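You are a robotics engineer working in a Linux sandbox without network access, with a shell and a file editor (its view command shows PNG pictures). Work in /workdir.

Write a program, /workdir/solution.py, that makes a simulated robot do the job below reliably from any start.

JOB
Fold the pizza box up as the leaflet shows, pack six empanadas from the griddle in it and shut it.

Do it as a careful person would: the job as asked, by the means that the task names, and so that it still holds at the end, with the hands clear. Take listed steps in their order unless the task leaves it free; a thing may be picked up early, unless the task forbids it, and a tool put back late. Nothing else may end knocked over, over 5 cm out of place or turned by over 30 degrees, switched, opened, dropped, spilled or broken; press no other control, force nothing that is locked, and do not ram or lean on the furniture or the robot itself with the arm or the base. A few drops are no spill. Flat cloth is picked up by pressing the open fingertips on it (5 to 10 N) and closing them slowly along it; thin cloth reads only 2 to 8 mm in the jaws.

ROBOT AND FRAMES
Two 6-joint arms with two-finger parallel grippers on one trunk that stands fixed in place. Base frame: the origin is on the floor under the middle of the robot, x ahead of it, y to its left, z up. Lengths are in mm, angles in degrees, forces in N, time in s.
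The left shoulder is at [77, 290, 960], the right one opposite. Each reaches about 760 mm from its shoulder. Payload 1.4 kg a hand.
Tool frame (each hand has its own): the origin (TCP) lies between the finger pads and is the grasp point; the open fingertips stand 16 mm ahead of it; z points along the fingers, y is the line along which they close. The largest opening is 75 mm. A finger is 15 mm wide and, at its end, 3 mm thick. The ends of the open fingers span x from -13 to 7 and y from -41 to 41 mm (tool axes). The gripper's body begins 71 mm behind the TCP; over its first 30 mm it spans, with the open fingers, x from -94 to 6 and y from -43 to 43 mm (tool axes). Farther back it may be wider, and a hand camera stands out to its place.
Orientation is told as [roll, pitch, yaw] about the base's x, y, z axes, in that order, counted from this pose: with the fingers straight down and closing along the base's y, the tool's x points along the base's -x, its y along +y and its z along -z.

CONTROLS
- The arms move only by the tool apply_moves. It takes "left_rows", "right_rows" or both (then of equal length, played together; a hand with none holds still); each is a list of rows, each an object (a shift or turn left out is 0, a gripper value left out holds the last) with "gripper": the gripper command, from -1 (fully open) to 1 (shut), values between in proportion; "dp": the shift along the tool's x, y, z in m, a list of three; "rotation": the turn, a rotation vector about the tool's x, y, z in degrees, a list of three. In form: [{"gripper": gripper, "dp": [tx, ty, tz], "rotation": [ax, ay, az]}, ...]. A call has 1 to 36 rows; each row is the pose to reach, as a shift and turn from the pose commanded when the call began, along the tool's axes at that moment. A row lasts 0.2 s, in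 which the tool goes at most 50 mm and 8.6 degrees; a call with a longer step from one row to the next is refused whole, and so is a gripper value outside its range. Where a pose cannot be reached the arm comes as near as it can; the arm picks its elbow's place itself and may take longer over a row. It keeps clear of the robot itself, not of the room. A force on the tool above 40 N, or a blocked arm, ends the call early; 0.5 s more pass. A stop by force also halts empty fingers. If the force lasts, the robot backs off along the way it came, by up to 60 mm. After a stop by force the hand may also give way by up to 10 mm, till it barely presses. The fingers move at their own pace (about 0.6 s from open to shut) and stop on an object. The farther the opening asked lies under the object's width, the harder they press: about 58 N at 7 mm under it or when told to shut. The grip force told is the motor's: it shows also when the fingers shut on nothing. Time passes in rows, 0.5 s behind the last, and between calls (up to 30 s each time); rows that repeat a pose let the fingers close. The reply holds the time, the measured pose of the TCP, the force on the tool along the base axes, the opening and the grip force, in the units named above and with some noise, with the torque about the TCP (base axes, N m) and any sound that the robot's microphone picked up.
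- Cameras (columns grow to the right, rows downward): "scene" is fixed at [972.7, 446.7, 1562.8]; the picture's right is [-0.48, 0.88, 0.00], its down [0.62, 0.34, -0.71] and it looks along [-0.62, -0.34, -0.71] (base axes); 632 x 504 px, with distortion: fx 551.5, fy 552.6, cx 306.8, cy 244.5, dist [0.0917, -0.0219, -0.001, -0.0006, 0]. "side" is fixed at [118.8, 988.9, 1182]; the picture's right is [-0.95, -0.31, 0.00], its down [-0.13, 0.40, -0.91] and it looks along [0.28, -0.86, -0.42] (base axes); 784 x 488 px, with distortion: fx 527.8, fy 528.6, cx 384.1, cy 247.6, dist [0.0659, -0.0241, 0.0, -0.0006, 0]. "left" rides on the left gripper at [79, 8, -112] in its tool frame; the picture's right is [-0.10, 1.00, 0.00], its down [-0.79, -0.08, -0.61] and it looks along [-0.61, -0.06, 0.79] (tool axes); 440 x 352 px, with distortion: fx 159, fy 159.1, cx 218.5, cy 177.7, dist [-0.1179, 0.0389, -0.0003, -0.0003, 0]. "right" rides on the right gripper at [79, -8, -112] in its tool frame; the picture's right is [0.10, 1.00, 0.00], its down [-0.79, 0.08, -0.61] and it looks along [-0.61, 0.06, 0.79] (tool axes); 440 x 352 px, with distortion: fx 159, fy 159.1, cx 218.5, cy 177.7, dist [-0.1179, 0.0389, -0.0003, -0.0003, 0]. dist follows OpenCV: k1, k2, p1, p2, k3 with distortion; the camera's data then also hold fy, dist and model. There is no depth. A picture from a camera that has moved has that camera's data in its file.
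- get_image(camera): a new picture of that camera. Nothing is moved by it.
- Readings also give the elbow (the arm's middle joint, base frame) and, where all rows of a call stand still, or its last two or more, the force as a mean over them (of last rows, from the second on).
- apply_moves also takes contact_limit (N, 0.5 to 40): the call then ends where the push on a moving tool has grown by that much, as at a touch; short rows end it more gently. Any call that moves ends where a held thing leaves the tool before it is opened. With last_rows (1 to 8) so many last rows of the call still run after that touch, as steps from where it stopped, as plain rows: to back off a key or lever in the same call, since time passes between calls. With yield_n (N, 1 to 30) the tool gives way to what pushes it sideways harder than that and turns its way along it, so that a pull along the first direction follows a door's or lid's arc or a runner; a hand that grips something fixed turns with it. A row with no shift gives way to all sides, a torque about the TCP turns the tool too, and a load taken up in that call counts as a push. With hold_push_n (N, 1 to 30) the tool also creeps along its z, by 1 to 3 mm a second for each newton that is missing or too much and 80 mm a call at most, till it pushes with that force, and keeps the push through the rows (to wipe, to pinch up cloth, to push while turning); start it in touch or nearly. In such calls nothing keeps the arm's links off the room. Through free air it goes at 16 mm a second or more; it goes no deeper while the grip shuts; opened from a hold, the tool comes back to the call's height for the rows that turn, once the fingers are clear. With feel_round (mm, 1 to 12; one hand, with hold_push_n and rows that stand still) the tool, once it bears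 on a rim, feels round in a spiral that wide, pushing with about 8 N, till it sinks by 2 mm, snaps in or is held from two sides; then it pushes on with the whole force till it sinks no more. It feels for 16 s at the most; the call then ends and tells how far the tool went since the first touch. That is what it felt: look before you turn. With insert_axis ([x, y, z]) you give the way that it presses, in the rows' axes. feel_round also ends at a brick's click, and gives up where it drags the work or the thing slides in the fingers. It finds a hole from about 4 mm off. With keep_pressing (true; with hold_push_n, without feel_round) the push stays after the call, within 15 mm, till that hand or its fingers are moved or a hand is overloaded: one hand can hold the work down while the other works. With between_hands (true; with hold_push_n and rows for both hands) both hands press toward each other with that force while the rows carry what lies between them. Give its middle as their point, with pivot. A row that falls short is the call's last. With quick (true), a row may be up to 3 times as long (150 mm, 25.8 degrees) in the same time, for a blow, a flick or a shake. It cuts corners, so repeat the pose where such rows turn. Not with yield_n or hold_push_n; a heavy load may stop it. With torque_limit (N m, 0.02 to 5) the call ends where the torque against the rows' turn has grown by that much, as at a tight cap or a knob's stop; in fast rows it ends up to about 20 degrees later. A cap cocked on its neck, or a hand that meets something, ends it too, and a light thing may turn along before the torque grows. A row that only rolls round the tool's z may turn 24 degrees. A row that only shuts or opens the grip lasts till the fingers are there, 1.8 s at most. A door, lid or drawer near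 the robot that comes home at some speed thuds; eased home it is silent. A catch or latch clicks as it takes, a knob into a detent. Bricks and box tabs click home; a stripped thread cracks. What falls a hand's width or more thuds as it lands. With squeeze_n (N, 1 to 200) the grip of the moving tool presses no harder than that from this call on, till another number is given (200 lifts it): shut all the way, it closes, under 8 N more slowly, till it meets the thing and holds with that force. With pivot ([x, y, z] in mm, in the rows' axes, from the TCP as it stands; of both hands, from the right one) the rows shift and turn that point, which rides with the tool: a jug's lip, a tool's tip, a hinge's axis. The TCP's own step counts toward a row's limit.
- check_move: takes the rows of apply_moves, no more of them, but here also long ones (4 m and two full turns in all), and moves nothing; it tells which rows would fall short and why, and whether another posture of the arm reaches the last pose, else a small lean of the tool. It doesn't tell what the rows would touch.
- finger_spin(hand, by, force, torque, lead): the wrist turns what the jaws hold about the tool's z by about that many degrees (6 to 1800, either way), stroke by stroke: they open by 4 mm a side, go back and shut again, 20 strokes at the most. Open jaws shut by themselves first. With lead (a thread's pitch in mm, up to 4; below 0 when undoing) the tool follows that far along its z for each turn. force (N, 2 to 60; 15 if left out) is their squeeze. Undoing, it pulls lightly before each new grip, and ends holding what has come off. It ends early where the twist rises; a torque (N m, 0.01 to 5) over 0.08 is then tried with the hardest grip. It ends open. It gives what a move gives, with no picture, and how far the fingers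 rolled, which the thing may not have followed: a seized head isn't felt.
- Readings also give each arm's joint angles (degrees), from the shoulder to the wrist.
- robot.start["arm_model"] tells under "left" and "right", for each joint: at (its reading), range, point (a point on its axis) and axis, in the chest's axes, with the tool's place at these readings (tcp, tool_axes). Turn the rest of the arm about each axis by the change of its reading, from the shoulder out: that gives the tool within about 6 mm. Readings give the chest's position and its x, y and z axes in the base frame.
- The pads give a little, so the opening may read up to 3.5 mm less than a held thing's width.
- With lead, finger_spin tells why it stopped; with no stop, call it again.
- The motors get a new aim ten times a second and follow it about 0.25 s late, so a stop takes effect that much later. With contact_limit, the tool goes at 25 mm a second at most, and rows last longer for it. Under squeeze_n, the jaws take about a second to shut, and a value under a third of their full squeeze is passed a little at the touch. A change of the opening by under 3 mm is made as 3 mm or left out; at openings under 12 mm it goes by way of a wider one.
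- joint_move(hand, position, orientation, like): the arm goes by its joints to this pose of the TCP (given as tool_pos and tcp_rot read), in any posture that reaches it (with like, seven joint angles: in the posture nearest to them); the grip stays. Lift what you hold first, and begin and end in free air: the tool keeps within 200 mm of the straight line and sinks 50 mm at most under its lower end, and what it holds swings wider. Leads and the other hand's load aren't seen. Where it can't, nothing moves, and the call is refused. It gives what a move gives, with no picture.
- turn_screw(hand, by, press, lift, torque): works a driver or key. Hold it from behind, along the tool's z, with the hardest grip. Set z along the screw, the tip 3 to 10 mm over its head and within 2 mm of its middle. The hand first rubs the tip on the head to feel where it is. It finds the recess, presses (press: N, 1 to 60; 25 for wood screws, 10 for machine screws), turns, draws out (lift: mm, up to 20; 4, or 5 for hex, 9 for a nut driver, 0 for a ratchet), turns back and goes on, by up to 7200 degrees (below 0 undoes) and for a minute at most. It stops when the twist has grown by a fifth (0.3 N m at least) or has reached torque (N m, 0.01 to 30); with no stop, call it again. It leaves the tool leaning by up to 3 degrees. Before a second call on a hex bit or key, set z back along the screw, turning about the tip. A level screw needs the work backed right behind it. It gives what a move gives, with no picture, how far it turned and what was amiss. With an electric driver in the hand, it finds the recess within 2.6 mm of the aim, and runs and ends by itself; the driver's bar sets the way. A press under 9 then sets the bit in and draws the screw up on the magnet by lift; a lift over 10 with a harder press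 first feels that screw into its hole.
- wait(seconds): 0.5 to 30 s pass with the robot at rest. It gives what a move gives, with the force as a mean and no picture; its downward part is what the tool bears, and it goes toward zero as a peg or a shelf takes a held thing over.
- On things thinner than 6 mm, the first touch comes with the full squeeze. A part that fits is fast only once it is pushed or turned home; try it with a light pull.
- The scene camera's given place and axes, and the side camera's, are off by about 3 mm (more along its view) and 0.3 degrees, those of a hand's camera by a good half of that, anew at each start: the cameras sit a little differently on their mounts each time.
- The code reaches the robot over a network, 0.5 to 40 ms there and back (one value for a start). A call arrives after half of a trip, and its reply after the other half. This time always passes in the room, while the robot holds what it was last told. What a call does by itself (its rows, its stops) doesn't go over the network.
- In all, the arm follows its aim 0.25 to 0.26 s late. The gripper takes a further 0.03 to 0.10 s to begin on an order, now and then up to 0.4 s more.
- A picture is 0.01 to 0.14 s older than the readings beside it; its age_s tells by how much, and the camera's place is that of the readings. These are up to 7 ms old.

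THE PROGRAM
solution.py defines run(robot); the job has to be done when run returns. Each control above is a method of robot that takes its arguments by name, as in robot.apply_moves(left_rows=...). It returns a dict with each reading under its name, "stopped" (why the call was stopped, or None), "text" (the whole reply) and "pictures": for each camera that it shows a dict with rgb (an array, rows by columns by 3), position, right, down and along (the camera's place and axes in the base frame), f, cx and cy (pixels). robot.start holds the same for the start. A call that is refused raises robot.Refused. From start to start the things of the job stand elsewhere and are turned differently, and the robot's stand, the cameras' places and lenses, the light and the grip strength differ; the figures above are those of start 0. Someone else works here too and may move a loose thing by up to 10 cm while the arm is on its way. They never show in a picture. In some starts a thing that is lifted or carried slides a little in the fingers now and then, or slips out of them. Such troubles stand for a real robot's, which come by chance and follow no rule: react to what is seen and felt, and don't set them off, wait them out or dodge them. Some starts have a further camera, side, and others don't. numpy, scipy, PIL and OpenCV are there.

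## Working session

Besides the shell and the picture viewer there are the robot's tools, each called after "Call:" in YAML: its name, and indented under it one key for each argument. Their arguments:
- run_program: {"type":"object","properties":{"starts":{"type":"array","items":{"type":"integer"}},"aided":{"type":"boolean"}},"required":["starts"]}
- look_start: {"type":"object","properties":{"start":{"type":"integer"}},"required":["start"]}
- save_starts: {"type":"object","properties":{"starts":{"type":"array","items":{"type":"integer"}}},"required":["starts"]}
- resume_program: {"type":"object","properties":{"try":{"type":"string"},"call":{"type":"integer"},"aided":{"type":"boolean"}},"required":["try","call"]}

Start 0 reads:
clock: 0.0
left_tool_pos: [311.1, 119.6, 952.6]
left_tcp_rot: [-0.3, 0.0, -0.2]
left_wrist_force: [0.4, -0.2, -0.6]
left_torque: [0.01, -0.01, -0.01]
left_gripper_width: 74.9
left_grasp_force: 0.2
left_joint angles: [31.4, 16.2, 0.0, 92.2, 71.4, 89.8, 31.2]
left_elbow: [140.0, 251.0, 1212.9]
right_tool_pos: [244.1, -483.0, 976.0]
right_tcp_rot: [-0.8, 0.1, -0.1]
right_wrist_force: [-0.4, -0.1, -0.7]
right_torque: [-0.02, 0.06, 0.01]
right_gripper_width: 74.9
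right_grasp_force: 0.1
right_joint angles: [-38.4, 4.0, 0.0, 101.3, 74.2, 90.7, -38.3]
right_elbow: [90.1, -324.2, 1223.0]
chest position: [0.0, -0.2, 959.8]
chest axes: [[1.0, 0.0, 0.0], [0.0, 1.0, 0.0], [0.0, 0.0, 1.0]]
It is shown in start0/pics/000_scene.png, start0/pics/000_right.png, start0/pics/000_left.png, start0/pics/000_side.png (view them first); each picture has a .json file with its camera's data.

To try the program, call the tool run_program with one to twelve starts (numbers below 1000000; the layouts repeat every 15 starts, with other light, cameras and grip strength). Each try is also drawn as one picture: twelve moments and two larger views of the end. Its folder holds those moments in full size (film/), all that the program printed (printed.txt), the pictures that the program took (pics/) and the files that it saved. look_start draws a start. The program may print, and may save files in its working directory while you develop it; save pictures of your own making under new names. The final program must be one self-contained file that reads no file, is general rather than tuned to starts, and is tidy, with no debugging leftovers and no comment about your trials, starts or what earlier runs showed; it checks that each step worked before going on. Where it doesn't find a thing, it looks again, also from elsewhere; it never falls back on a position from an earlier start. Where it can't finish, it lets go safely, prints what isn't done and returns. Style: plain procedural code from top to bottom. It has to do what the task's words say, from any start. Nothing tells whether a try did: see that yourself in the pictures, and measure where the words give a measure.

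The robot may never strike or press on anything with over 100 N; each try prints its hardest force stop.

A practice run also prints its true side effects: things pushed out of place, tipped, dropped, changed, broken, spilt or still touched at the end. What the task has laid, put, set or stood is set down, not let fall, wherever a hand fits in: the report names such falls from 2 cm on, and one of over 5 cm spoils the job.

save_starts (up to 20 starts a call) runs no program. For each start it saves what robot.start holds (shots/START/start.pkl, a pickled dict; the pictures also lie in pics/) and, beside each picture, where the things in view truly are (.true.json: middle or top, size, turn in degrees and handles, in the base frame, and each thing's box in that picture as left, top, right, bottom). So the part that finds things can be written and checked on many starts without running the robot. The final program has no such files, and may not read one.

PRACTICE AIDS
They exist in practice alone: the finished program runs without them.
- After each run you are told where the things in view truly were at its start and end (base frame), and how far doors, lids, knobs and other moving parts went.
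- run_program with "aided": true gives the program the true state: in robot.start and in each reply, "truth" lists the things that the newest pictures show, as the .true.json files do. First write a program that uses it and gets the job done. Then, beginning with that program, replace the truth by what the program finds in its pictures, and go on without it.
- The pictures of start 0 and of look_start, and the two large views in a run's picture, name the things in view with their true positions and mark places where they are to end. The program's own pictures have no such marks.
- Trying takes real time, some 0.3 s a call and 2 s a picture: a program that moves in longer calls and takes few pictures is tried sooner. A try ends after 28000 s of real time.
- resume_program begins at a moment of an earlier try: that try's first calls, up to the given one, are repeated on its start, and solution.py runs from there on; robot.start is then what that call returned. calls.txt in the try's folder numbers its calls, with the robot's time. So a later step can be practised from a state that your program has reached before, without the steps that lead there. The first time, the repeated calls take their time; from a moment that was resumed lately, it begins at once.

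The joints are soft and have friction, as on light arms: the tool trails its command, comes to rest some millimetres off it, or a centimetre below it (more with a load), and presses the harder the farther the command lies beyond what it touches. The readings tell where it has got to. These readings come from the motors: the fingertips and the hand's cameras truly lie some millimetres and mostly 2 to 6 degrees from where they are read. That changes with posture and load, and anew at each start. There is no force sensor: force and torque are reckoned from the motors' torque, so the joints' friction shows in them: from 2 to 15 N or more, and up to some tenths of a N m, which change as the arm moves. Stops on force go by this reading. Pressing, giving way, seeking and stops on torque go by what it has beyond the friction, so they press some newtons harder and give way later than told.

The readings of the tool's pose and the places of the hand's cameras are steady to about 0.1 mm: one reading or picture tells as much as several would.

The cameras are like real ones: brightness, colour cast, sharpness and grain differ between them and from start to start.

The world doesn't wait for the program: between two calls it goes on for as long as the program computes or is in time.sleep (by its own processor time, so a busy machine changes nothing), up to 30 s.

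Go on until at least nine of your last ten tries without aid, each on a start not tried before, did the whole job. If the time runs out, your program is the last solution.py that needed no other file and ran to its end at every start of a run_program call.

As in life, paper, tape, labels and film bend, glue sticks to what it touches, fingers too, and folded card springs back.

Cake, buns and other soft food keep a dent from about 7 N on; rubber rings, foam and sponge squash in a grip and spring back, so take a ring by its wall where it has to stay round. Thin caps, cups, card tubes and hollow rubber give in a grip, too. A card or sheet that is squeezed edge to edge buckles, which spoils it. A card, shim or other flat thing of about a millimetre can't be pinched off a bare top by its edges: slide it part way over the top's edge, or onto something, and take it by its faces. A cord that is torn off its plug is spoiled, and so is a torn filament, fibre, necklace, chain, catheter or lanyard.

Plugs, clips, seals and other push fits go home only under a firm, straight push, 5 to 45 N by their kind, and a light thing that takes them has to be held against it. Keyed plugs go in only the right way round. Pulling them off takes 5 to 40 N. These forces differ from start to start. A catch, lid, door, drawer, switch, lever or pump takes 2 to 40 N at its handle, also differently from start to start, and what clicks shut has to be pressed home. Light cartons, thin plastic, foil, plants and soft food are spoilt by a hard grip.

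```bash
cd /workdir; ls -laR . | head -60; nproc; free -g; python3 --version
```

```text
.:
total 16
drwxr-xr-x  4 agent agent 4096 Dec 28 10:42 .
drwxr-xr-x 22 root  root  4096 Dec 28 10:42 ..
drwxr-xr-x  2 agent agent 4096 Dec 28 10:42 pics
drwxr-xr-x  3 agent agent 4096 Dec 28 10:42 start0

./pics:
total 8
drwxr-xr-x 2 agent agent 4096 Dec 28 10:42 .
drwxr-xr-x 4 agent agent 4096 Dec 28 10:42 ..

./start0:
total 12
drwxr-xr-x 3 agent agent 4096 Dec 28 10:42 .
drwxr-xr-x 4 agent agent 4096 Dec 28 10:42 ..
drwxr-xr-x 2 agent agent 4096 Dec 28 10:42 pics

./start0/pics:
total 1604
drwxr-xr-x 2 agent agent   4096 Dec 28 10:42 .
drwxr-xr-x 3 agent agent   4096 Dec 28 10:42 ..
-rw-r--r-- 1 agent agent    274 Jan  1  1970 000_left.json
-rw-r--r-- 1 agent agent 254127 Jan  1  1970 000_left.png
-rw-r--r-- 1 agent agent    277 Jan  1  1970 000_right.json
-rw-r--r-- 1 agent agent 279689 Jan  1  1970 000_right.png
-rw-r--r-- 1 agent agent    275 Jan  1  1970 000_scene.json
-rw-r--r-- 1 agent agent 531071 Jan  1  1970 000_scene.png
-rw-r--r-- 1 agent agent    273 Jan  1  1970 000_side.json
-rw-r--r-- 1 agent agent 543364 Jan  1  1970 000_side.png
2
               total        used        free      shared  buff/cache   available
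Mem:               3           0           3           0           0           3
Swap:              0           0           0
Python 3.13.15
```

View /workdir/start0/pics/000_scene.png

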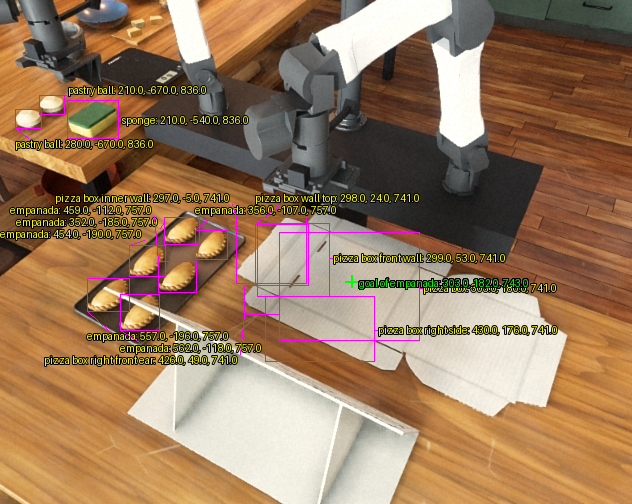

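View /workdir/start0/pics/000_side.png

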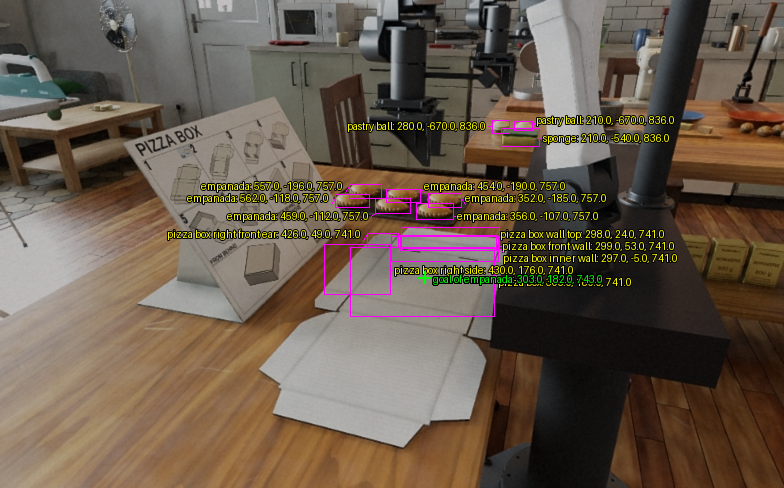

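View /workdir/start0/pics/000_left.png

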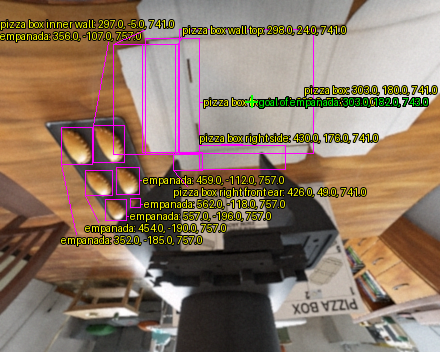

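View /workdir/start0/pics/000_right.png

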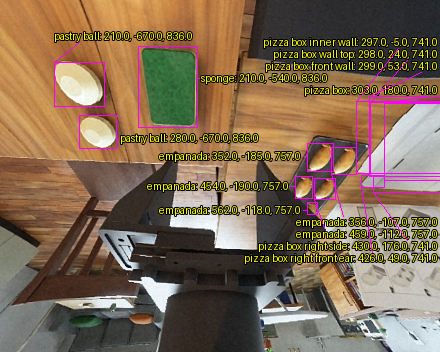

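Call:
save_starts:
  starts: [0,1,2,3,4,5,6,7,8,9,10,11,12,13,14]

```text
shots/0: start.pkl, pics/000_scene.true.json, pics/000_right.true.json, pics/000_left.true.json, pics/000_side.true.json
shots/1: start.pkl, pics/000_scene.true.json, pics/000_right.true.json, pics/000_left.true.json, pics/000_side.true.json
shots/2: start.pkl, pics/000_scene.true.json, pics/000_right.true.json, pics/000_left.true.json, pics/000_side.true.json
shots/3: start.pkl, pics/000_scene.true.json, pics/000_right.true.json, pics/000_left.true.json, pics/000_side.true.json
shots/4: start.pkl, pics/000_scene.true.json, pics/000_right.true.json, pics/000_left.true.json, pics/000_side.true.json
shots/5: start.pkl, pics/000_scene.true.json, pics/000_right.true.json, pics/000_left.true.json, pics/000_side.true.json
shots/6: start.pkl, pics/000_scene.true.json, pics/000_right.true.json, pics/000_left.true.json, pics/000_side.true.json
shots/7: start.pkl, pics/000_scene.true.json, pics/000_right.true.json, pics/000_left.true.json, pics/000_side.true.json
shots/8: start.pkl, pics/000_scene.true.json, pics/000_right.true.json, pics/000_left.true.json, pics/000_side.true.json
shots/9: start.pkl, pics/000_scene.true.json, pics/000_right.true.json, pics/000_left.true.json, pics/000_side.true.json
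shots/10: start.pkl, pics/000_scene.true.json, pics/000_right.true.json, pics/000_left.true.json, pics/000_side.true.json
shots/11: start.pkl, pics/000_scene.true.json, pics/000_right.true.json, pics/000_left.true.json, pics/000_side.true.json
shots/12: start.pkl, pics/000_scene.true.json, pics/000_right.true.json, pics/000_left.true.json, pics/000_side.true.json
shots/13: start.pkl, pics/000_scene.true.json, pics/000_right.true.json, pics/000_left.true.json, pics/000_side.true.json
shots/14: start.pkl, pics/000_scene.true.json, pics/000_right.true.json, pics/000_left.true.json, pics/000_side.true.json
```

```bash
cd /workdir; cat start0/pics/*.json; ls -R shots | head -40; pip list 2>/dev/null
```

```text
{"position": [231.9, 128.5, 1065.4], "right": [0.1001, 0.9949, -0.004], "down": [0.7862, -0.0766, 0.6132], "along": [0.6098, -0.0646, -0.79], "f": 159.0, "cx": 218.5, "cy": 177.7, "fy": 159.1, "dist": [-0.1179, 0.0389, -0.0003, -0.0003, 0], "model": "radial", "age_s": 0.03}{"position": [165.4, -489.3, 1088.0], "right": [-0.0967, 0.9952, -0.0136], "down": [0.7873, 0.0849, 0.6108], "along": [0.609, 0.0484, -0.7917], "f": 159.0, "cx": 218.5, "cy": 177.7, "fy": 159.1, "dist": [-0.1179, 0.0389, -0.0003, -0.0003, 0], "model": "radial", "age_s": 0.051}{"position": [972.7, 446.7, 1562.8], "right": [-0.4784, 0.8781, 0.0], "down": [0.6213, 0.3385, -0.7067], "along": [-0.6206, -0.3381, -0.7075], "f": 551.5, "cx": 306.8, "cy": 244.5, "fy": 552.6, "dist": [0.0917, -0.0219, -0.001, -0.0006, 0], "model": "radial", "age_s": 0.017}{"position": [118.8, 988.9, 1182.0], "right": [-0.9519, -0.3064, 0.0], "down": [-0.1284, 0.3989, -0.9079], "along": [0.2782, -0.8643, -0.4191], "f": 527.8, "cx": 384.1, "cy": 247.6, "fy": 528.6, "dist": [0.0659, -0.0241, 0.0, -0.0006, 0], "model": "radial",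 "age_s": 0.015}shots:
0
1
10
11
12
13
14
2
3
4
5
6
7
8
9

shots/0:
pics
start.pkl

shots/0/pics:
000_left.json
000_left.png
000_left.true.json
000_right.json
000_right.png
000_right.true.json
000_scene.json
000_scene.png
000_scene.true.json
000_side.json
000_side.png
000_side.true.json

shots/1:
pics
start.pkl

shots/1/pics:
```

```bash
cd /workdir; cat shots/0/pics/000_scene.true.json; echo; python3 -c "
import pickle
d=pickle.load(open('shots/0/start.pkl','rb'))
for k,v in d.items():
    if k=='pictures':
        for c,p in v.items(): print(c,{a:(b if a!='rgb' else b.shape) for a,b in p.items()})
    else: print(k,v)
"; python3 -c "import numpy,scipy,cv2,PIL; print(numpy.__version__,scipy.__version__,cv2.__version__,PIL.__version__)"; python3 -c "import matplotlib"
```

```text
{"time_s": 0.0, "things": [{"name": "pizza box", "centre": [303.0, 180.0, 741.0], "size": [203.0, 203.0, 3.0], "yaw": -2.0, "tilt": 0, "foot_top_z": [740.0, 743.0], "box": [279, 232, 419, 340]}, {"name": "empanada", "centre": [557.0, -196.0, 757.0], "size": [83.0, 43.0, 27.0], "yaw": -5.0, "tilt": 0, "foot_top_z": [744.0, 771.0], "box": [87, 278, 129, 311]}, {"name": "pizza box inside", "top": [303.0, 182.0, 743.0], "size": [176.0, 166.0], "yaw": -2.0}, {"name": "empanada", "centre": [454.0, -190.0, 757.0], "size": [83.0, 43.0, 27.0], "yaw": 3.0, "tilt": 0, "foot_top_z": [744.0, 771.0], "box": [129, 245, 165, 276]}, {"name": "empanada", "centre": [352.0, -185.0, 757.0], "size": [83.0, 43.0, 27.0], "yaw": -8.0, "tilt": 0, "foot_top_z": [744.0, 771.0], "box": [164, 217, 199, 244]}, {"name": "empanada", "centre": [356.0, -107.0, 757.0], "size": [83.0, 43.0, 27.0], "yaw": 1.0, "tilt": 0, "foot_top_z": [744.0, 771.0], "box": [195, 230, 227, 259]}, {"name": "empanada", "centre": [459.0, -112.0, 757.0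], "size": [83.0, 43.0, 27.0], "yaw": -6.0, "tilt": 0, "foot_top_z": [744.0, 771.0], "box": [158, 261, 196, 292]}, {"name": "empanada", "centre": [562.0, -118.0, 757.0], "size": [83.0, 43.0, 27.0], "yaw": 2.0, "tilt": 0, "foot_top_z": [744.0, 771.0], "box": [120, 294, 159, 330]}, {"name": "sponge", "centre": [210.0, -540.0, 836.0], "size": [95.0, 65.0, 32.0], "yaw": 0.0, "tilt": 0, "foot_top_z": [820.0, 852.0], "box": [67, 100, 118, 138]}, {"name": "pizza box front wall", "centre": [299.0, 53.0, 741.0], "moves": "turns", "axis": [-1.0, 0.03, 0.0], "pivot": [300.0, 78.0, 741.0], "now": -0.0, "shut_open": [90.0, 0.0], "box": [257, 223, 329, 296]}, {"name": "pizza box wall top", "centre": [298.0, 24.0, 741.0], "moves": "turns", "axis": [-1.0, 0.03, 0.0], "pivot": [298.0, 27.0, 741.0], "now": -0.0, "shut_open": [90.0, 0.0], "box": [255, 224, 308, 285]}, {"name": "pastry ball", "centre": [280.0, -670.0, 836.0], "size": [52.0, 52.0, 33.0], "yaw": 41.0, "tilt": 0, "foot_top_z": [820.0, 853.0], "box": [15, 109, 41, 128]}, {"name": "pastry ball", "centre": [210.0, -670.0, 836.0], "size": [52.0, 52.0, 33.0], "yaw": 83.0, "tilt": 0, "foot_top_z": [820.0, 853.0], "box": [39, 95, 64, 114]}, {"name": "pizza box right side", "centre": [430.0, 176.0, 741.0], "moves": "turns", "axis": [-0.03, -1.0, 0.0], "pivot": [404.0, 177.0, 741.0], "now": 0.0, "shut_open": [90.0, 0.0], "box": [265, 296, 374, 361]}, {"name": "pizza box inner wall", "centre": [297.0, -5.0, 741.0], "handles": [[297.0, -22.0, 741.0]], "moves": "turns", "axis": [-1.0, 0.03, 0.0], "pivot": [298.0, 21.0, 741.0], "now": 0.0, "shut_open": [90.0, 0.0], "box": [236, 217, 306, 283]}, {"name": "pizza box right front ear", "centre": [426.0, 49.0, 741.0], "handles": [[421.0, 26.0, 741.0]], "moves": "turns", "axis": [-1.0, 0.03, 0.0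], "pivot": [427.0, 78.0, 741.0], "now": -0.0, "shut_open": [90.0, 0.0], "box": [244, 285, 279, 314]}]}
stopped None
text clock: 0.0
left_tool_pos: [311.1, 119.6, 952.6]
left_tcp_rot: [-0.3, 0.0, -0.2]
left_wrist_force: [0.4, -0.2, -0.6]
left_torque: [0.01, -0.01, -0.01]
left_gripper_width: 74.9
left_grasp_force: 0.2
left_joint angles: [31.4, 16.2, 0.0, 92.2, 71.4, 89.8, 31.2]
left_elbow: [140.0, 251.0, 1212.9]
right_tool_pos: [244.1, -483.0, 976.0]
right_tcp_rot: [-0.8, 0.1, -0.1]
right_wrist_force: [-0.4, -0.1, -0.7]
right_torque: [-0.02, 0.06, 0.01]
right_gripper_width: 74.9
right_grasp_force: 0.1
right_joint angles: [-38.4, 4.0, 0.0, 101.3, 74.2, 90.7, -38.3]
right_elbow: [90.1, -324.2, 1223.0]
chest position: [0.0, -0.2, 959.8]
chest axes: [[1.0, 0.0, 0.0], [0.0, 1.0, 0.0], [0.0, 0.0, 1.0]]
clock 0.0
left_tool_pos [311.1, 119.6, 952.6]
left_tcp_rot [-0.3, 0.0, -0.2]
left_wrist_force [0.4, -0.2, -0.6]
left_torque [0.01, -0.01, -0.01]
left_gripper_width 74.9
left_grasp_force 0.2
left_joint angles [31.4, 16.2, 0.0, 92.2, 71.4, 89.8, 31.2]
left_elbow [140.0, 251.0, 1212.9]
right_tool_pos [244.1, -483.0, 976.0]
right_tcp_rot [-0.8, 0.1, -0.1]
right_wrist_force [-0.4, -0.1, -0.7]
right_torque [-0.02, 0.06, 0.01]
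right_gripper_width 74.9
right_grasp_force 0.1
right_joint angles [-38.4, 4.0, 0.0, 101.3, 74.2, 90.7, -38.3]
right_elbow [90.1, -324.2, 1223.0]
chest position [0.0, -0.2, 959.8]
chest axes [[1.0, 0.0, 0.0], [0.0, 1.0, 0.0], [0.0, 0.0, 1.0]]
scene {'position': array([ 972.7,  446.7, 1562.8]), 'right': array([-0.4784,  0.8781,  0.    ]), 'down': array([ 0.6213,  0.3385, -0.7067]), 'along': array([-0.6206, -0.3381, -0.7075]), 'f': 551.5, 'cx': 306.8, 'cy': 244.5, 'fy': 552.6, 'dist': array([ 0.0917, -0.0219, -0.001 , -0.0006,  0.    ]), 'model': 'radial', 'age_s': 0.017, 'rgb': (504, 632, 3)}
right {'position': array([ 165.4, -489.3, 1088. ]), 'right': array([-0.0967,  0.9952, -0.0136]), 'down': array([0.7873, 0.0849, 0.6108]), 'along': array([ 0.609 ,  0.0484, -0.7917]), 'f': 159.0, 'cx': 218.5, 'cy': 177.7, 'fy': 159.1, 'dist': array([-0.1179,  0.0389, -0.0003, -0.0003,  0.    ]), 'model': 'radial', 'age_s': 0.051, 'rgb': (352, 440, 3)}
left {'position': array([ 231.9,  128.5, 1065.4]), 'right': array([ 0.1001,  0.9949, -0.004 ]), 'down': array([ 0.7862, -0.0766,  0.6132]), 'along': array([ 0.6098, -0.0646, -0.79  ]), 'f': 159.0, 'cx': 218.5, 'cy': 177.7, 'fy': 159.1, 'dist': array([-0.1179,  0.0389, -0.0003, -0.0003,  0.    ]), 'model': 'radial', 'age_s': 0.03, 'rgb': (352, 440, 3)}
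side {'position': array([ 118.8,  988.9, 1182. ]), 'right': array([-0.9519, -0.3064,  0.    ]), 'down': array([-0.1284,  0.3989, -0.9079]), 'along': array([ 0.2782, -0.8643, -0.4191]), 'f': 527.8, 'cx': 384.1, 'cy': 247.6, 'fy': 528.6, 'dist': array([ 0.0659, -0.0241,  0.    , -0.0006,  0.    ]), 'model': 'radial', 'age_s': 0.015, 'rgb': (488, 784, 3)}
arm_model {'left': {'at': [31.36, 16.22, 0.0, 92.2, 71.43, 89.77, 31.19], 'range': [[-148.0, 173.0], [-88.0, 118.0], [0.0, 0.0], [2.0, 175.0], [-88.0, 88.0], [2.0, 178.0], [-118.0, 118.0]], 'point': [[60.0, 300.0, -40.9], [77.1, 289.6, 0.0], [77.1, 289.6, 0.0], [140.0, 251.2, 253.5], [354.7, 120.4, 233.0], [388.6, 99.7, 159.1], [354.9, 120.1, 123.7]], 'axis': [[0.0, 0.0, -1.0], [0.5203, 0.854, 0.0], [0.0, 0.0, 0.0], [0.5203, 0.854, 0.0], [0.5203, 0.854, 0.0], [0.854, -0.5203, 0.0026], [-0.0001, 0.0048, 1.0]], 'slides': [False, False, False, False, False, False, False], 'tcp': [310.9, 119.6, -7.3], 'tool_axes': [[-1.0, 0.0029, -0.0001], [0.0029, 1.0, -0.0048], [0.0001, -0.0048, -1.0]]}, 'right': {'at': [-38.38, 4.02, 0.0, 101.34, 74.16, 90.71, -38.32], 'range': [[-148.0, 173.0], [-88.0, 118.0], [0.0, 0.0], [2.0, 175.0], [-88.0, 88.0], [2.0, 178.0], [-118.0, 118.0]], 'point': [[60.0, -300.0, -40.9], [75.7, -312.4, 0.0], [75.7, -312.4, 0.0], [90.2, -323.9, 263.4], [287.9, -480.4, 256.3], [319.3, -505.3, 182.6], [288.3, -481.3, 147.0]], 'axis': [[0.0, 0.0, 1.0], [0.6208, 0.784, 0.0], [0.0, 0.0, 0.0], [0.6208, 0.784, 0.0], [0.6208, 0.784, 0.0], [-0.7839, 0.6208, -0.0083], [-0.0012, -0.0148, -0.9999]], 'slides': [False, False, False, False, False, False, False], 'tcp': [244.1, -483.2, 16.1], 'tool_axes': [[-1.0, 0.0011, 0.0011], [0.0011, 0.9999, -0.0148], [-0.0012, -0.0148, -0.9999]]}}
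2.3.5 1.16.1 4.12.0 12.3.0Traceback (most recent call last):
  File "<string>", line 1, in <module>
    import matplotlib
ModuleNotFoundError: No module named 'matplotlib'
```

View /workdir/shots/0/pics/000_scene.png

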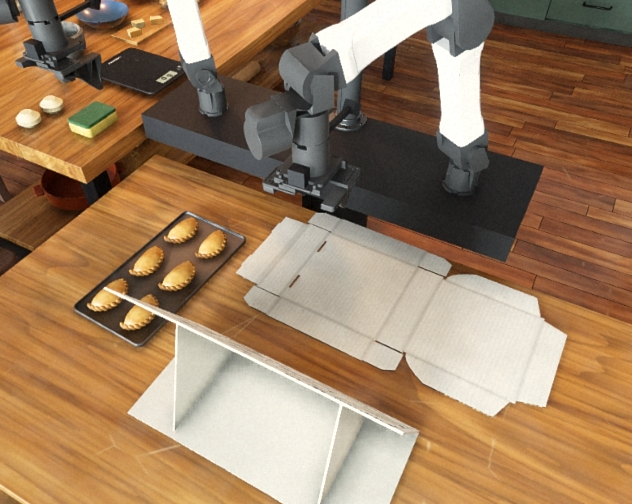

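```bash
cd /workdir; mkdir -p dev/out; cat > dev/mont.py <<'E'
import sys,cv2,numpy as np
def mont(files,cols,scale,out,labels=None):
    ims=[]
    for i,f in enumerate(files):
        im=cv2.imread(f) if isinstance(f,str) else f
        im=cv2.resize(im,None,fx=scale,fy=scale,interpolation=cv2.INTER_AREA if scale<1 else cv2.INTER_CUBIC)
        lab=labels[i] if labels else (f.split('/')[-1] if isinstance(f,str) else '')
        cv2.putText(im,str(lab),(3,14),0,0.5,(0,0,0),3);cv2.putText(im,str(lab),(3,14),0,0.5,(0,255,255),1)
        ims.append(im)
    h=max(i.shape[0] for i in ims);w=max(i.shape[1] for i in ims)
    rows=(len(ims)+cols-1)//cols
    o=np.zeros((rows*h,cols*w,3),np.uint8)
    for i,im in enumerate(ims):
        r,c=divmod(i,cols);o[r*h:r*h+im.shape[0],c*w:c*w+im.shape[1]]=im
    cv2.imwrite(out,o)
if __name__=='__main__':
    mont(sys.argv[4:],int(sys.argv[2]),float(sys.argv[3]),sys.argv[1])
E
python3 - <<'E'
import sys; sys.path.insert(0,'dev')
from mont import *
mont([f'shots/{i}/pics/000_scene.png' for i in range(15)],4,0.7,'dev/out/a.png',list(range(15)))
mont([f'shots/{i}/pics/000_side.png' for i in range(15)],4,0.6,'dev/out/b.png',list(range(15)))
import json,pickle
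for i in range(15):
    d=pickle.load(open(f'shots/{i}/start.pkl','rb'))
    print('==',i,d['left_tool_pos'],d['right_tool_pos'],d['chest position'],d['pictures']['scene']['position'],d['pictures']['scene']['rgb'].shape, d['pictures']['left']['rgb'].shape,d['pictures']['left']['f'])
    seen={}
    for c in ['scene','side','left','right']:
        for t in json.load(open(f'shots/{i}/pics/000_{c}.true.json'))['things']:
            seen[(t['name'],tuple(t.get('centre',t.get('top'))))]=t
    for k,t in seen.items():
        if t['name']=='pizza box': print('  box',t['centre'],t['size'],t['yaw'])
    print('  emp',[(t['centre'][:2],t['yaw']) for t in seen.values() if t['name']=='empanada'],[t['size'] for t in seen.values() if t['name']=='empanada'][0])
    print('  other',set(t['name'] for t in seen.values() if not t['name'].startswith(('pizza','emp'))))
E
```

```text
== 0 [311.1, 119.6, 952.6] [244.1, -483.0, 976.0] [0.0, -0.2, 959.8] [ 972.7  446.7 1562.8] (504, 632, 3) (352, 440, 3) 159.0
  box [303.0, 180.0, 741.0] [203.0, 203.0, 3.0] -2.0
  emp [([557.0, -196.0], -5.0), ([454.0, -190.0], 3.0), ([352.0, -185.0], -8.0), ([356.0, -107.0], 1.0), ([459.0, -112.0], -6.0), ([562.0, -118.0], 2.0)] [83.0, 43.0, 27.0]
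  other {'sponge', 'pastry ball'}
== 1 [273.5, -0.2, 953.2] [226.0, -607.3, 953.4] [0.1, 0.1, 960.1] [ 141.2  729.7 1526.3] (504, 632, 3) (352, 440, 3) 159.0
  box [460.0, 87.0, 741.0] [203.0, 203.0, 3.0] 2.0
  emp [([479.0, -252.0], -151.0), ([510.0, -324.0], -160.0), ([384.0, -292.0], -159.0), ([415.0, -364.0], -152.0), ([574.0, -211.0], -162.0), ([605.0, -283.0], -153.0)] [83.0, 43.0, 27.0]
  other {'sponge', 'kitchen scale', 'pastry ball', 'pestle'}
== 2 [273.8, -5.9, 953.1] [351.0, -343.0, 952.5] [0.0, -0.1, 959.8] [  76.4  821.8 1323. ] (504, 632, 3) (352, 440, 3) 159.0
  box [396.0, 88.0, 741.0] [203.0, 203.0, 3.0] 26.0
  emp [([447.0, -205.0], 10.0), ([454.0, -283.0], 3.0), ([242.0, -224.0], 9.0), ([345.0, -214.0], 2.0), ([351.0, -292.0], 11.0), ([249.0, -301.0], 0.0)] [83.0, 43.0, 27.0]
  other {'griddle'}
== 3 [262.8, 72.0, 1005.5] [374.2, -282.8, 952.2] [0.1, -0.1, 960.2] [  87.4 1093.1 1747.7] (504, 632, 3) (352, 440, 3) 159.0
  box [389.0, 212.0, 741.0] [203.0, 203.0, 3.0] -5.0
  emp [([567.0, -209.0], -8.0), ([574.0, -132.0], -1.0), ([369.0, -112.0], -2.0), ([472.0, -122.0], -9.0), ([464.0, -199.0], 0.0), ([362.0, -189.0], -11.0)] [83.0, 43.0, 27.0]
  other {'sponge', 'griddle'}
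== 4 [306.7, 131.8, 952.7] [271.2, -449.1, 1008.7] [0.1, -0.1, 959.8] [ 798.  -811.9 1768.1] (504, 632, 3) (352, 440, 3) 159.0
  box [331.0, 161.0, 741.0] [203.0, 203.0, 3.0] 59.0
  emp [([583.0, -19.0], 69.0), ([551.0, -117.0], 76.0), ([625.0, -141.0], 67.0), ([657.0, -44.0], 78.0), ([689.0, 54.0], 70.0), ([615.0, 78.0], 77.0)] [83.0, 43.0, 27.0]
  other set()
== 5 [267.4, 52.1, 977.0] [309.4, -240.5, 1021.8] [-0.0, 0.1, 960.0] [ 795.8  760.6 1440.3] (504, 632, 3) (352, 440, 3) 159.0
  box [398.0, 165.0, 741.0] [203.0, 203.0, 3.0] -4.0
  emp [([352.0, -120.0], 154.0), ([507.0, -276.0], 160.0), ([446.0, -163.0], 162.0), ([539.0, -205.0], 151.0), ([413.0, -234.0], 153.0), ([320.0, -191.0], 161.0)] [83.0, 43.0, 27.0]
  other {'griddle'}
== 6 [316.8, 98.0, 952.7] [321.8, -227.8, 993.7] [-0.1, 0.1, 960.1] [ 231.9  909.5 1372.2] (504, 632, 3) (352, 440, 3) 159.0
  box [408.0, 156.0, 741.0] [203.0, 203.0, 3.0] 8.0
  emp [([358.0, -203.0], -6.0), ([460.0, -205.0], 5.0), ([359.0, -125.0], 3.0), ([563.0, -207.0], -3.0), ([462.0, -127.0], -4.0), ([565.0, -129.0], 4.0)] [83.0, 43.0, 27.0]
  other {'griddle'}
== 7 [314.3, 102.3, 980.6] [377.3, -278.5, 953.2] [0.0, -0.0, 959.9] [ 235.5  918.5 1475.3] (504, 632, 3) (352, 440, 3) 159.0
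  box [421.0, 233.0, 741.0] [203.0, 203.0, 3.0] -3.0
  emp [([461.0, -321.0], 119.0), ([375.0, -134.0], 120.0), ([445.0, -101.0], 113.0), ([532.0, -288.0], 110.0), ([489.0, -195.0], 121.0), ([418.0, -228.0], 112.0)] [83.0, 43.0, 27.0]
  other {'sponge', 'griddle'}
== 8 [324.6, 73.5, 953.1] [297.8, -259.0, 1002.5] [-0.0, -0.0, 960.1] [1024.5 -195.5 1383. ] (504, 632, 3) (352, 440, 3) 159.0
  box [334.0, 128.0, 741.0] [203.0, 203.0, 3.0] 19.0
  emp [([449.0, -220.0], 8.0), ([550.0, -139.0], 7.0), ([552.0, -217.0], 0.0), ([344.0, -145.0], 6.0), ([447.0, -142.0], -1.0), ([346.0, -223.0], -3.0)] [83.0, 43.0, 27.0]
  other set()
== 9 [268.1, 50.4, 952.8] [273.6, -577.2, 954.1] [0.1, 0.1, 960.2] [ 250.7 1121.2 1673.5] (504, 632, 3) (352, 440, 3) 159.0
  box [411.0, 106.0, 741.0] [203.0, 203.0, 3.0] -20.0
  emp [([531.0, -257.0], 174.0), ([634.0, -263.0], -179.0), ([428.0, -252.0], -178.0), ([432.0, -174.0], 175.0), ([535.0, -180.0], -177.0), ([638.0, -185.0], 172.0)] [83.0, 43.0, 27.0]
  other {'sponge', 'pastry ball'}
== 10 [269.6, 39.4, 952.9] [269.1, -581.5, 953.2] [0.1, 0.1, 960.0] [ 168.2  532.3 1759.3] (504, 632, 3) (352, 440, 3) 159.0
  box [428.0, 163.0, 741.0] [203.0, 203.0, 3.0] -3.0
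  emp [([453.0, -306.0], -1.0), ([448.0, -228.0], 8.0), ([551.0, -221.0], 1.0), ([659.0, -293.0], 2.0), ([556.0, -299.0], 10.0), ([654.0, -215.0], 9.0)] [83.0, 43.0, 27.0]
  other {'sponge', 'kitchen scale', 'pastry ball', 'pestle'}
== 11 [268.3, 49.7, 990.0] [321.7, -229.1, 952.6] [0.1, 0.0, 959.9] [ 898.1    3.9 1587.6] (504, 632, 3) (352, 440, 3) 159.0
  box [351.0, 110.0, 741.0] [203.0, 203.0, 3.0] 27.0
  emp [([409.0, -199.0], 169.0), ([507.0, -228.0], 158.0), ([288.0, -244.0], 168.0), ([386.0, -273.0], 160.0), ([310.0, -169.0], 161.0), ([485.0, -303.0], 167.0)] [83.0, 43.0, 27.0]
  other {'griddle'}
== 12 [267.0, 56.2, 953.2] [325.0, -222.4, 991.6] [0.0, -0.1, 960.0] [ -41.6  919.7 1374.5] (504, 632, 3) (352, 440, 3) 159.0
  box [374.0, 173.0, 741.0] [203.0, 203.0, 3.0] -11.0
  emp [([382.0, -110.0], -2.0), ([279.0, -112.0], 5.0), ([486.0, -187.0], -1.0), ([485.0, -109.0], 6.0), ([280.0, -190.0], -4.0), ([383.0, -188.0], 7.0)] [83.0, 43.0, 27.0]
  other {'griddle'}
== 13 [269.6, 46.1, 953.9] [315.8, -236.9, 953.6] [0.3, -0.1, 959.8] [ 206.2  665.2 1652.7] (504, 632, 3) (352, 440, 3) 159.0
  box [534.0, 131.0, 741.0] [203.0, 203.0, 3.0] 20.0
  emp [([402.0, -288.0], -3.0), ([505.0, -285.0], 7.0), ([503.0, -207.0], -2.0), ([606.0, -205.0], 6.0), ([608.0, -283.0], -1.0), ([400.0, -210.0], 6.0)] [83.0, 43.0, 27.0]
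  other {'griddle'}
== 14 [268.2, 56.6, 973.7] [330.5, -215.3, 952.6] [0.2, -0.0, 960.0] [ 103.8  651.  1644.9] (504, 632, 3) (352, 440, 3) 159.0
  box [398.0, 209.0, 741.0] [203.0, 203.0, 3.0] 14.0
  emp [([624.0, -249.0], -19.0), ([549.0, -144.0], -20.0), ([526.0, -219.0], -11.0), ([647.0, -175.0], -12.0), ([428.0, -188.0], -22.0), ([451.0, -114.0], -13.0)] [83.0, 43.0, 27.0]
  other {'sponge', 'griddle'}
```

View /workdir/dev/out/a.png

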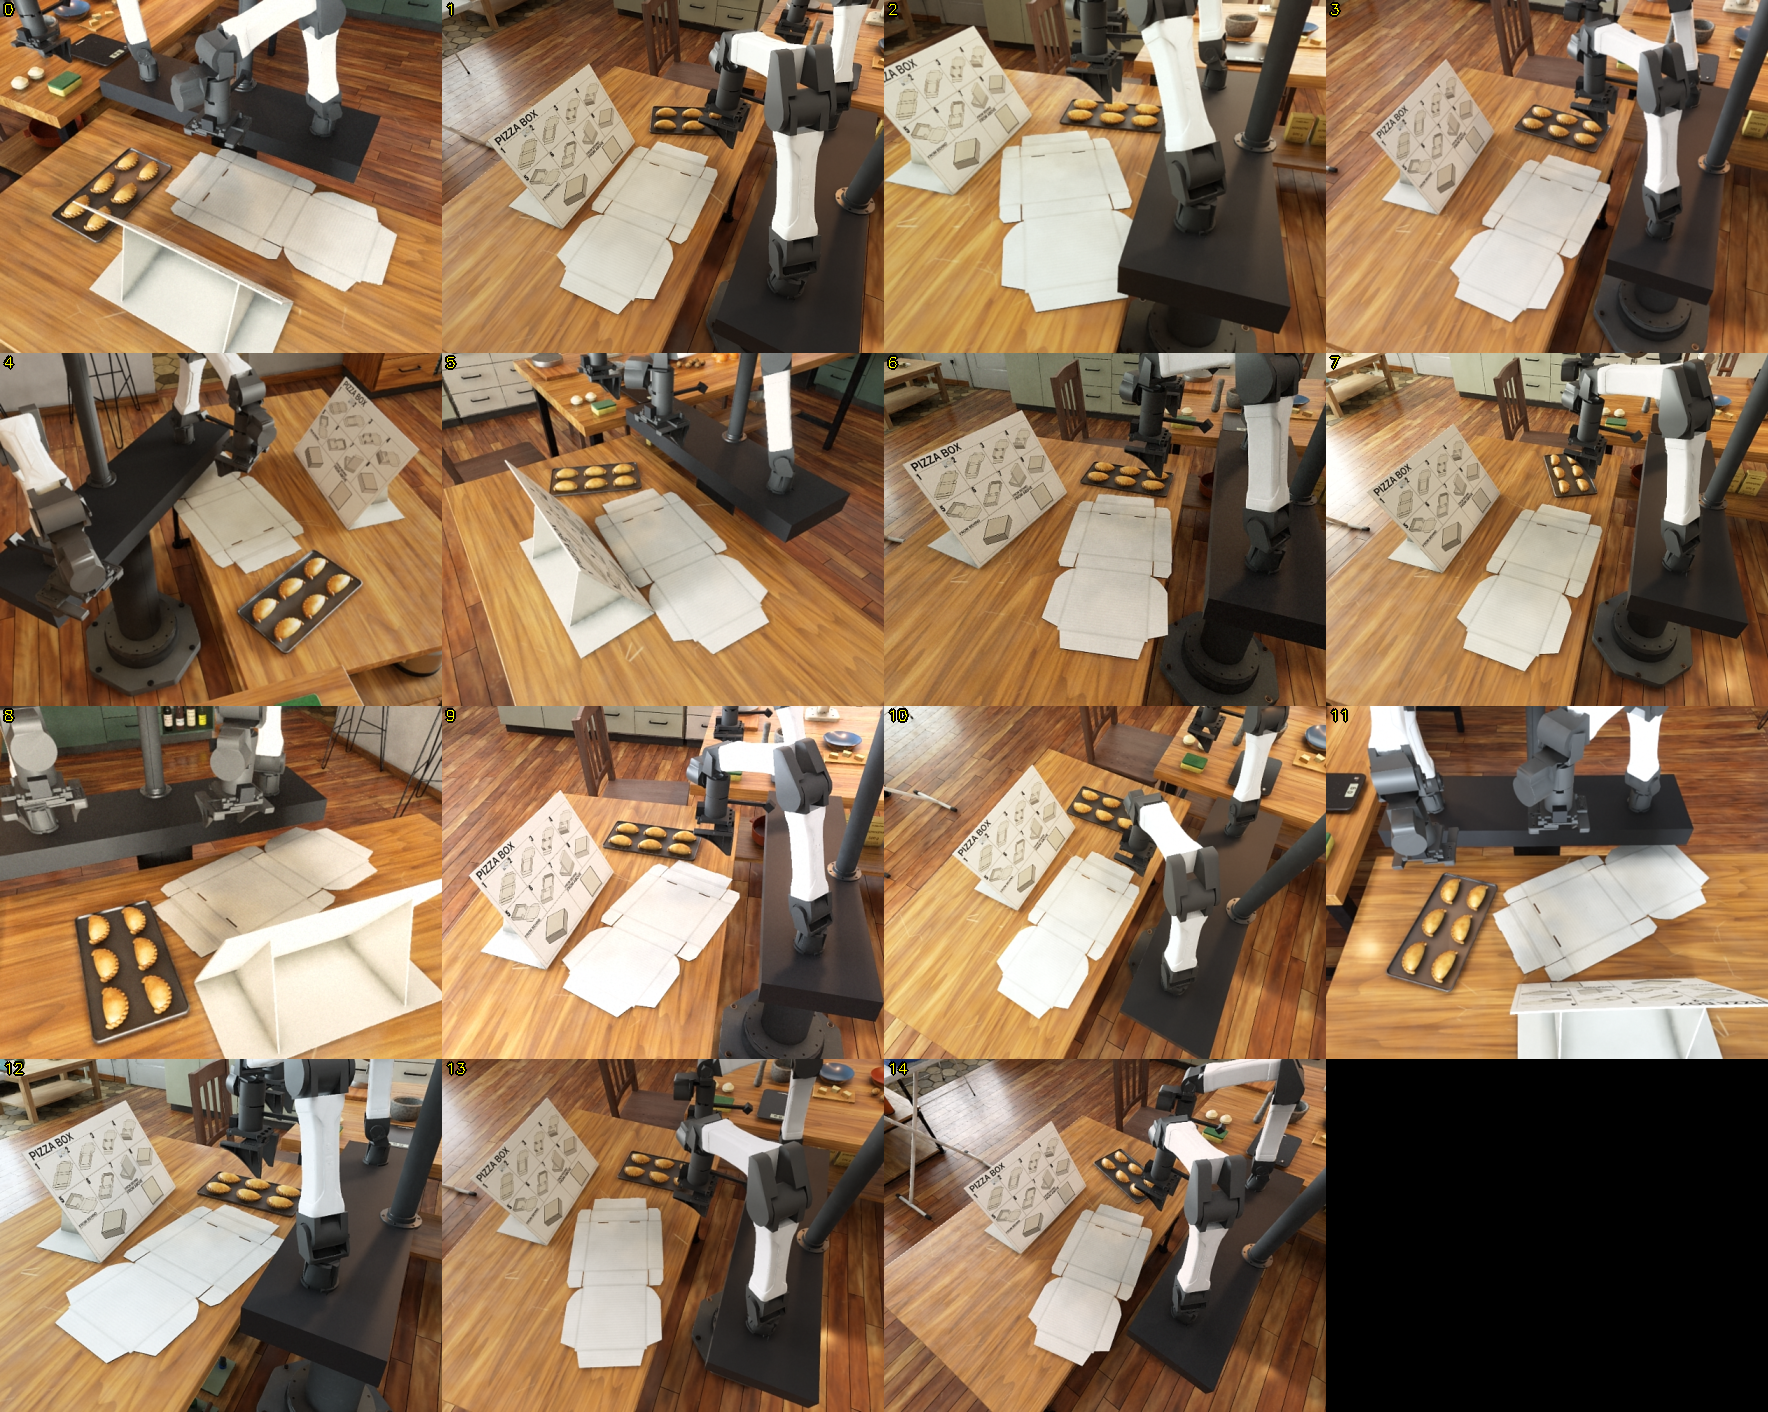

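```bash
cd /workdir; python3 - <<'E'
import cv2
im=cv2.imread('shots/6/pics/000_scene.png')[70:310,20:280]
cv2.imwrite('dev/out/a.png',cv2.resize(im,None,fx=5,fy=5,interpolation=cv2.INTER_CUBIC))
E
python3 - <<'E'
import json
for i in [0,4,13]:
  seen={}
  for c in ['scene','side','left','right']:
    for t in json.load(open(f'/workdir/shots/{i}/pics/000_{c}.true.json'))['things']:
        t.pop('box',None)
        if t['name']!='empanada': seen[t['name']]=t
  print(i)
  for t in seen.values(): print(t)
E
```

```text
0
{'name': 'pizza box', 'centre': [303.0, 180.0, 741.0], 'size': [203.0, 203.0, 3.0], 'yaw': -2.0, 'tilt': 0, 'foot_top_z': [740.0, 743.0]}
{'name': 'pizza box inside', 'top': [303.0, 182.0, 743.0], 'size': [176.0, 166.0], 'yaw': -2.0}
{'name': 'sponge', 'centre': [210.0, -540.0, 836.0], 'size': [95.0, 65.0, 32.0], 'yaw': 0.0, 'tilt': 0, 'foot_top_z': [820.0, 852.0]}
{'name': 'pizza box front wall', 'centre': [299.0, 53.0, 741.0], 'moves': 'turns', 'axis': [-1.0, 0.03, 0.0], 'pivot': [300.0, 78.0, 741.0], 'now': -0.0, 'shut_open': [90.0, 0.0]}
{'name': 'pizza box wall top', 'centre': [298.0, 24.0, 741.0], 'moves': 'turns', 'axis': [-1.0, 0.03, 0.0], 'pivot': [298.0, 27.0, 741.0], 'now': -0.0, 'shut_open': [90.0, 0.0]}
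{'name': 'pastry ball', 'centre': [210.0, -670.0, 836.0], 'size': [52.0, 52.0, 33.0], 'yaw': 83.0, 'tilt': 0, 'foot_top_z': [820.0, 853.0]}
{'name': 'pizza box right side', 'centre': [430.0, 176.0, 741.0], 'moves': 'turns', 'axis': [-0.03, -1.0, 0.0], 'pivot': [404.0, 177.0, 741.0], 'now': 0.0, 'shut_open': [90.0, 0.0]}
{'name': 'pizza box inner wall', 'centre': [297.0, -5.0, 741.0], 'handles': [[297.0, -22.0, 741.0]], 'moves': 'turns', 'axis': [-1.0, 0.03, 0.0], 'pivot': [298.0, 21.0, 741.0], 'now': 0.0, 'shut_open': [90.0, 0.0]}
{'name': 'pizza box right front ear', 'centre': [426.0, 49.0, 741.0], 'handles': [[421.0, 26.0, 741.0]], 'moves': 'turns', 'axis': [-1.0, 0.03, 0.0], 'pivot': [427.0, 78.0, 741.0], 'now': -0.0, 'shut_open': [90.0, 0.0]}
4
{'name': 'pizza box', 'centre': [331.0, 161.0, 741.0], 'size': [203.0, 203.0, 3.0], 'yaw': 59.0, 'tilt': 0, 'foot_top_z': [740.0, 743.0]}
{'name': 'pizza box inside', 'top': [330.0, 162.0, 743.0], 'size': [176.0, 166.0], 'yaw': 59.0}
{'name': 'pizza box left side', 'centre': [265.0, 52.0, 741.0], 'moves': 'turns', 'axis': [-0.85, 0.52, 0.0], 'pivot': [279.0, 74.0, 741.0], 'now': 0.0, 'shut_open': [90.0, 0.0]}
{'name': 'pizza box back wall', 'centre': [223.0, 227.0, 741.0], 'moves': 'turns', 'axis': [0.52, 0.85, 0.0], 'pivot': [245.0, 214.0, 741.0], 'now': -0.0, 'shut_open': [90.0, 0.0]}
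{'name': 'pizza box front wall', 'centre': [440.0, 95.0, 741.0], 'moves': 'turns', 'axis': [-0.52, -0.85, 0.0], 'pivot': [418.0, 108.0, 741.0], 'now': -0.0, 'shut_open': [90.0, 0.0]}
{'name': 'pizza box left back ear', 'centre': [157.0, 119.0, 741.0], 'handles': [[144.0, 139.0, 741.0]], 'moves': 'turns', 'axis': [0.52, 0.85, 0.0], 'pivot': [181.0, 103.0, 741.0], 'now': 0.0, 'shut_open': [90.0, 0.0]}
{'name': 'pizza box right side', 'centre': [398.0, 269.0, 741.0], 'moves': 'turns', 'axis': [0.85, -0.52, 0.0], 'pivot': [384.0, 248.0, 741.0], 'now': 0.0, 'shut_open': [90.0, 0.0]}
{'name': 'pizza box left front ear', 'centre': [374.0, -14.0, 741.0], 'handles': [[399.0, -17.0, 741.0]], 'moves': 'turns', 'axis': [-0.52, -0.85, 0.0], 'pivot': [349.0, 1.0, 741.0], 'now': -0.0, 'shut_open': [90.0, 0.0]}
{'name': 'pizza box wall top', 'centre': [465.0, 79.0, 741.0], 'moves': 'turns', 'axis': [-0.52, -0.85, 0.0], 'pivot': [462.0, 81.0, 741.0], 'now': -0.0, 'shut_open': [90.0, 0.0]}
{'name': 'pizza box inner wall', 'centre': [489.0, 65.0, 741.0], 'handles': [[504.0, 56.0, 741.0]], 'moves': 'turns', 'axis': [-0.52, -0.85, 0.0], 'pivot': [467.0, 78.0, 741.0], 'now': -0.0, 'shut_open': [90.0, 0.0]}
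13
{'name': 'pizza box', 'centre': [534.0, 131.0, 741.0], 'size': [203.0, 203.0, 3.0], 'yaw': 20.0, 'tilt': 0, 'foot_top_z': [740.0, 743.0]}
{'name': 'pizza box inside', 'top': [533.0, 133.0, 743.0], 'size': [176.0, 166.0], 'yaw': 20.0}
{'name': 'pizza box left side', 'centre': [414.0, 87.0, 741.0], 'moves': 'turns', 'axis': [-0.35, 0.94, 0.0], 'pivot': [438.0, 96.0, 741.0], 'now': 0.0, 'shut_open': [90.0, 0.0]}
{'name': 'griddle', 'centre': [504.0, -248.0, 745.0], 'size': [170.0, 320.0, 10.0], 'yaw': -88.0, 'tilt': 0, 'foot_top_z': [740.0, 750.0]}
{'name': 'pizza box left back ear', 'centre': [370.0, 205.0, 741.0], 'handles': [[372.0, 230.0, 741.0]], 'moves': 'turns', 'axis': [0.94, 0.35, 0.0], 'pivot': [380.0, 178.0, 741.0], 'now': 0.0, 'shut_open': [90.0, 0.0]}
{'name': 'pizza box left front ear', 'centre': [459.0, -33.0, 741.0], 'handles': [[477.0, -51.0, 741.0]], 'moves': 'turns', 'axis': [-0.94, -0.35, 0.0], 'pivot': [448.0, -6.0, 741.0], 'now': -0.0, 'shut_open': [90.0, 0.0]}
{'name': 'pizza box left lid wing', 'centre': [336.0, 327.0, 741.0], 'handles': [[318.0, 333.0, 741.0]], 'moves': 'turns', 'axis': [-0.35, 0.94, 0.0], 'pivot': [356.0, 331.0, 741.0], 'now': 0.0, 'shut_open': [90.0, 0.0]}
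{'name': 'pizza box back wall', 'centre': [489.0, 250.0, 741.0], 'moves': 'turns', 'axis': [0.94, 0.35, 0.0], 'pivot': [498.0, 226.0, 741.0], 'now': -0.0, 'shut_open': [90.0, 0.0]}
{'name': 'pizza box front wall', 'centre': [578.0, 12.0, 741.0], 'moves': 'turns', 'axis': [-0.94, -0.35, 0.0], 'pivot': [569.0, 36.0, 741.0], 'now': -0.0, 'shut_open': [90.0, 0.0]}
{'name': 'pizza box wall top', 'centre': [588.0, -15.0, 741.0], 'moves': 'turns', 'axis': [-0.94, -0.35, 0.0], 'pivot': [587.0, -12.0, 741.0], 'now': -0.0, 'shut_open': [90.0, 0.0]}
```

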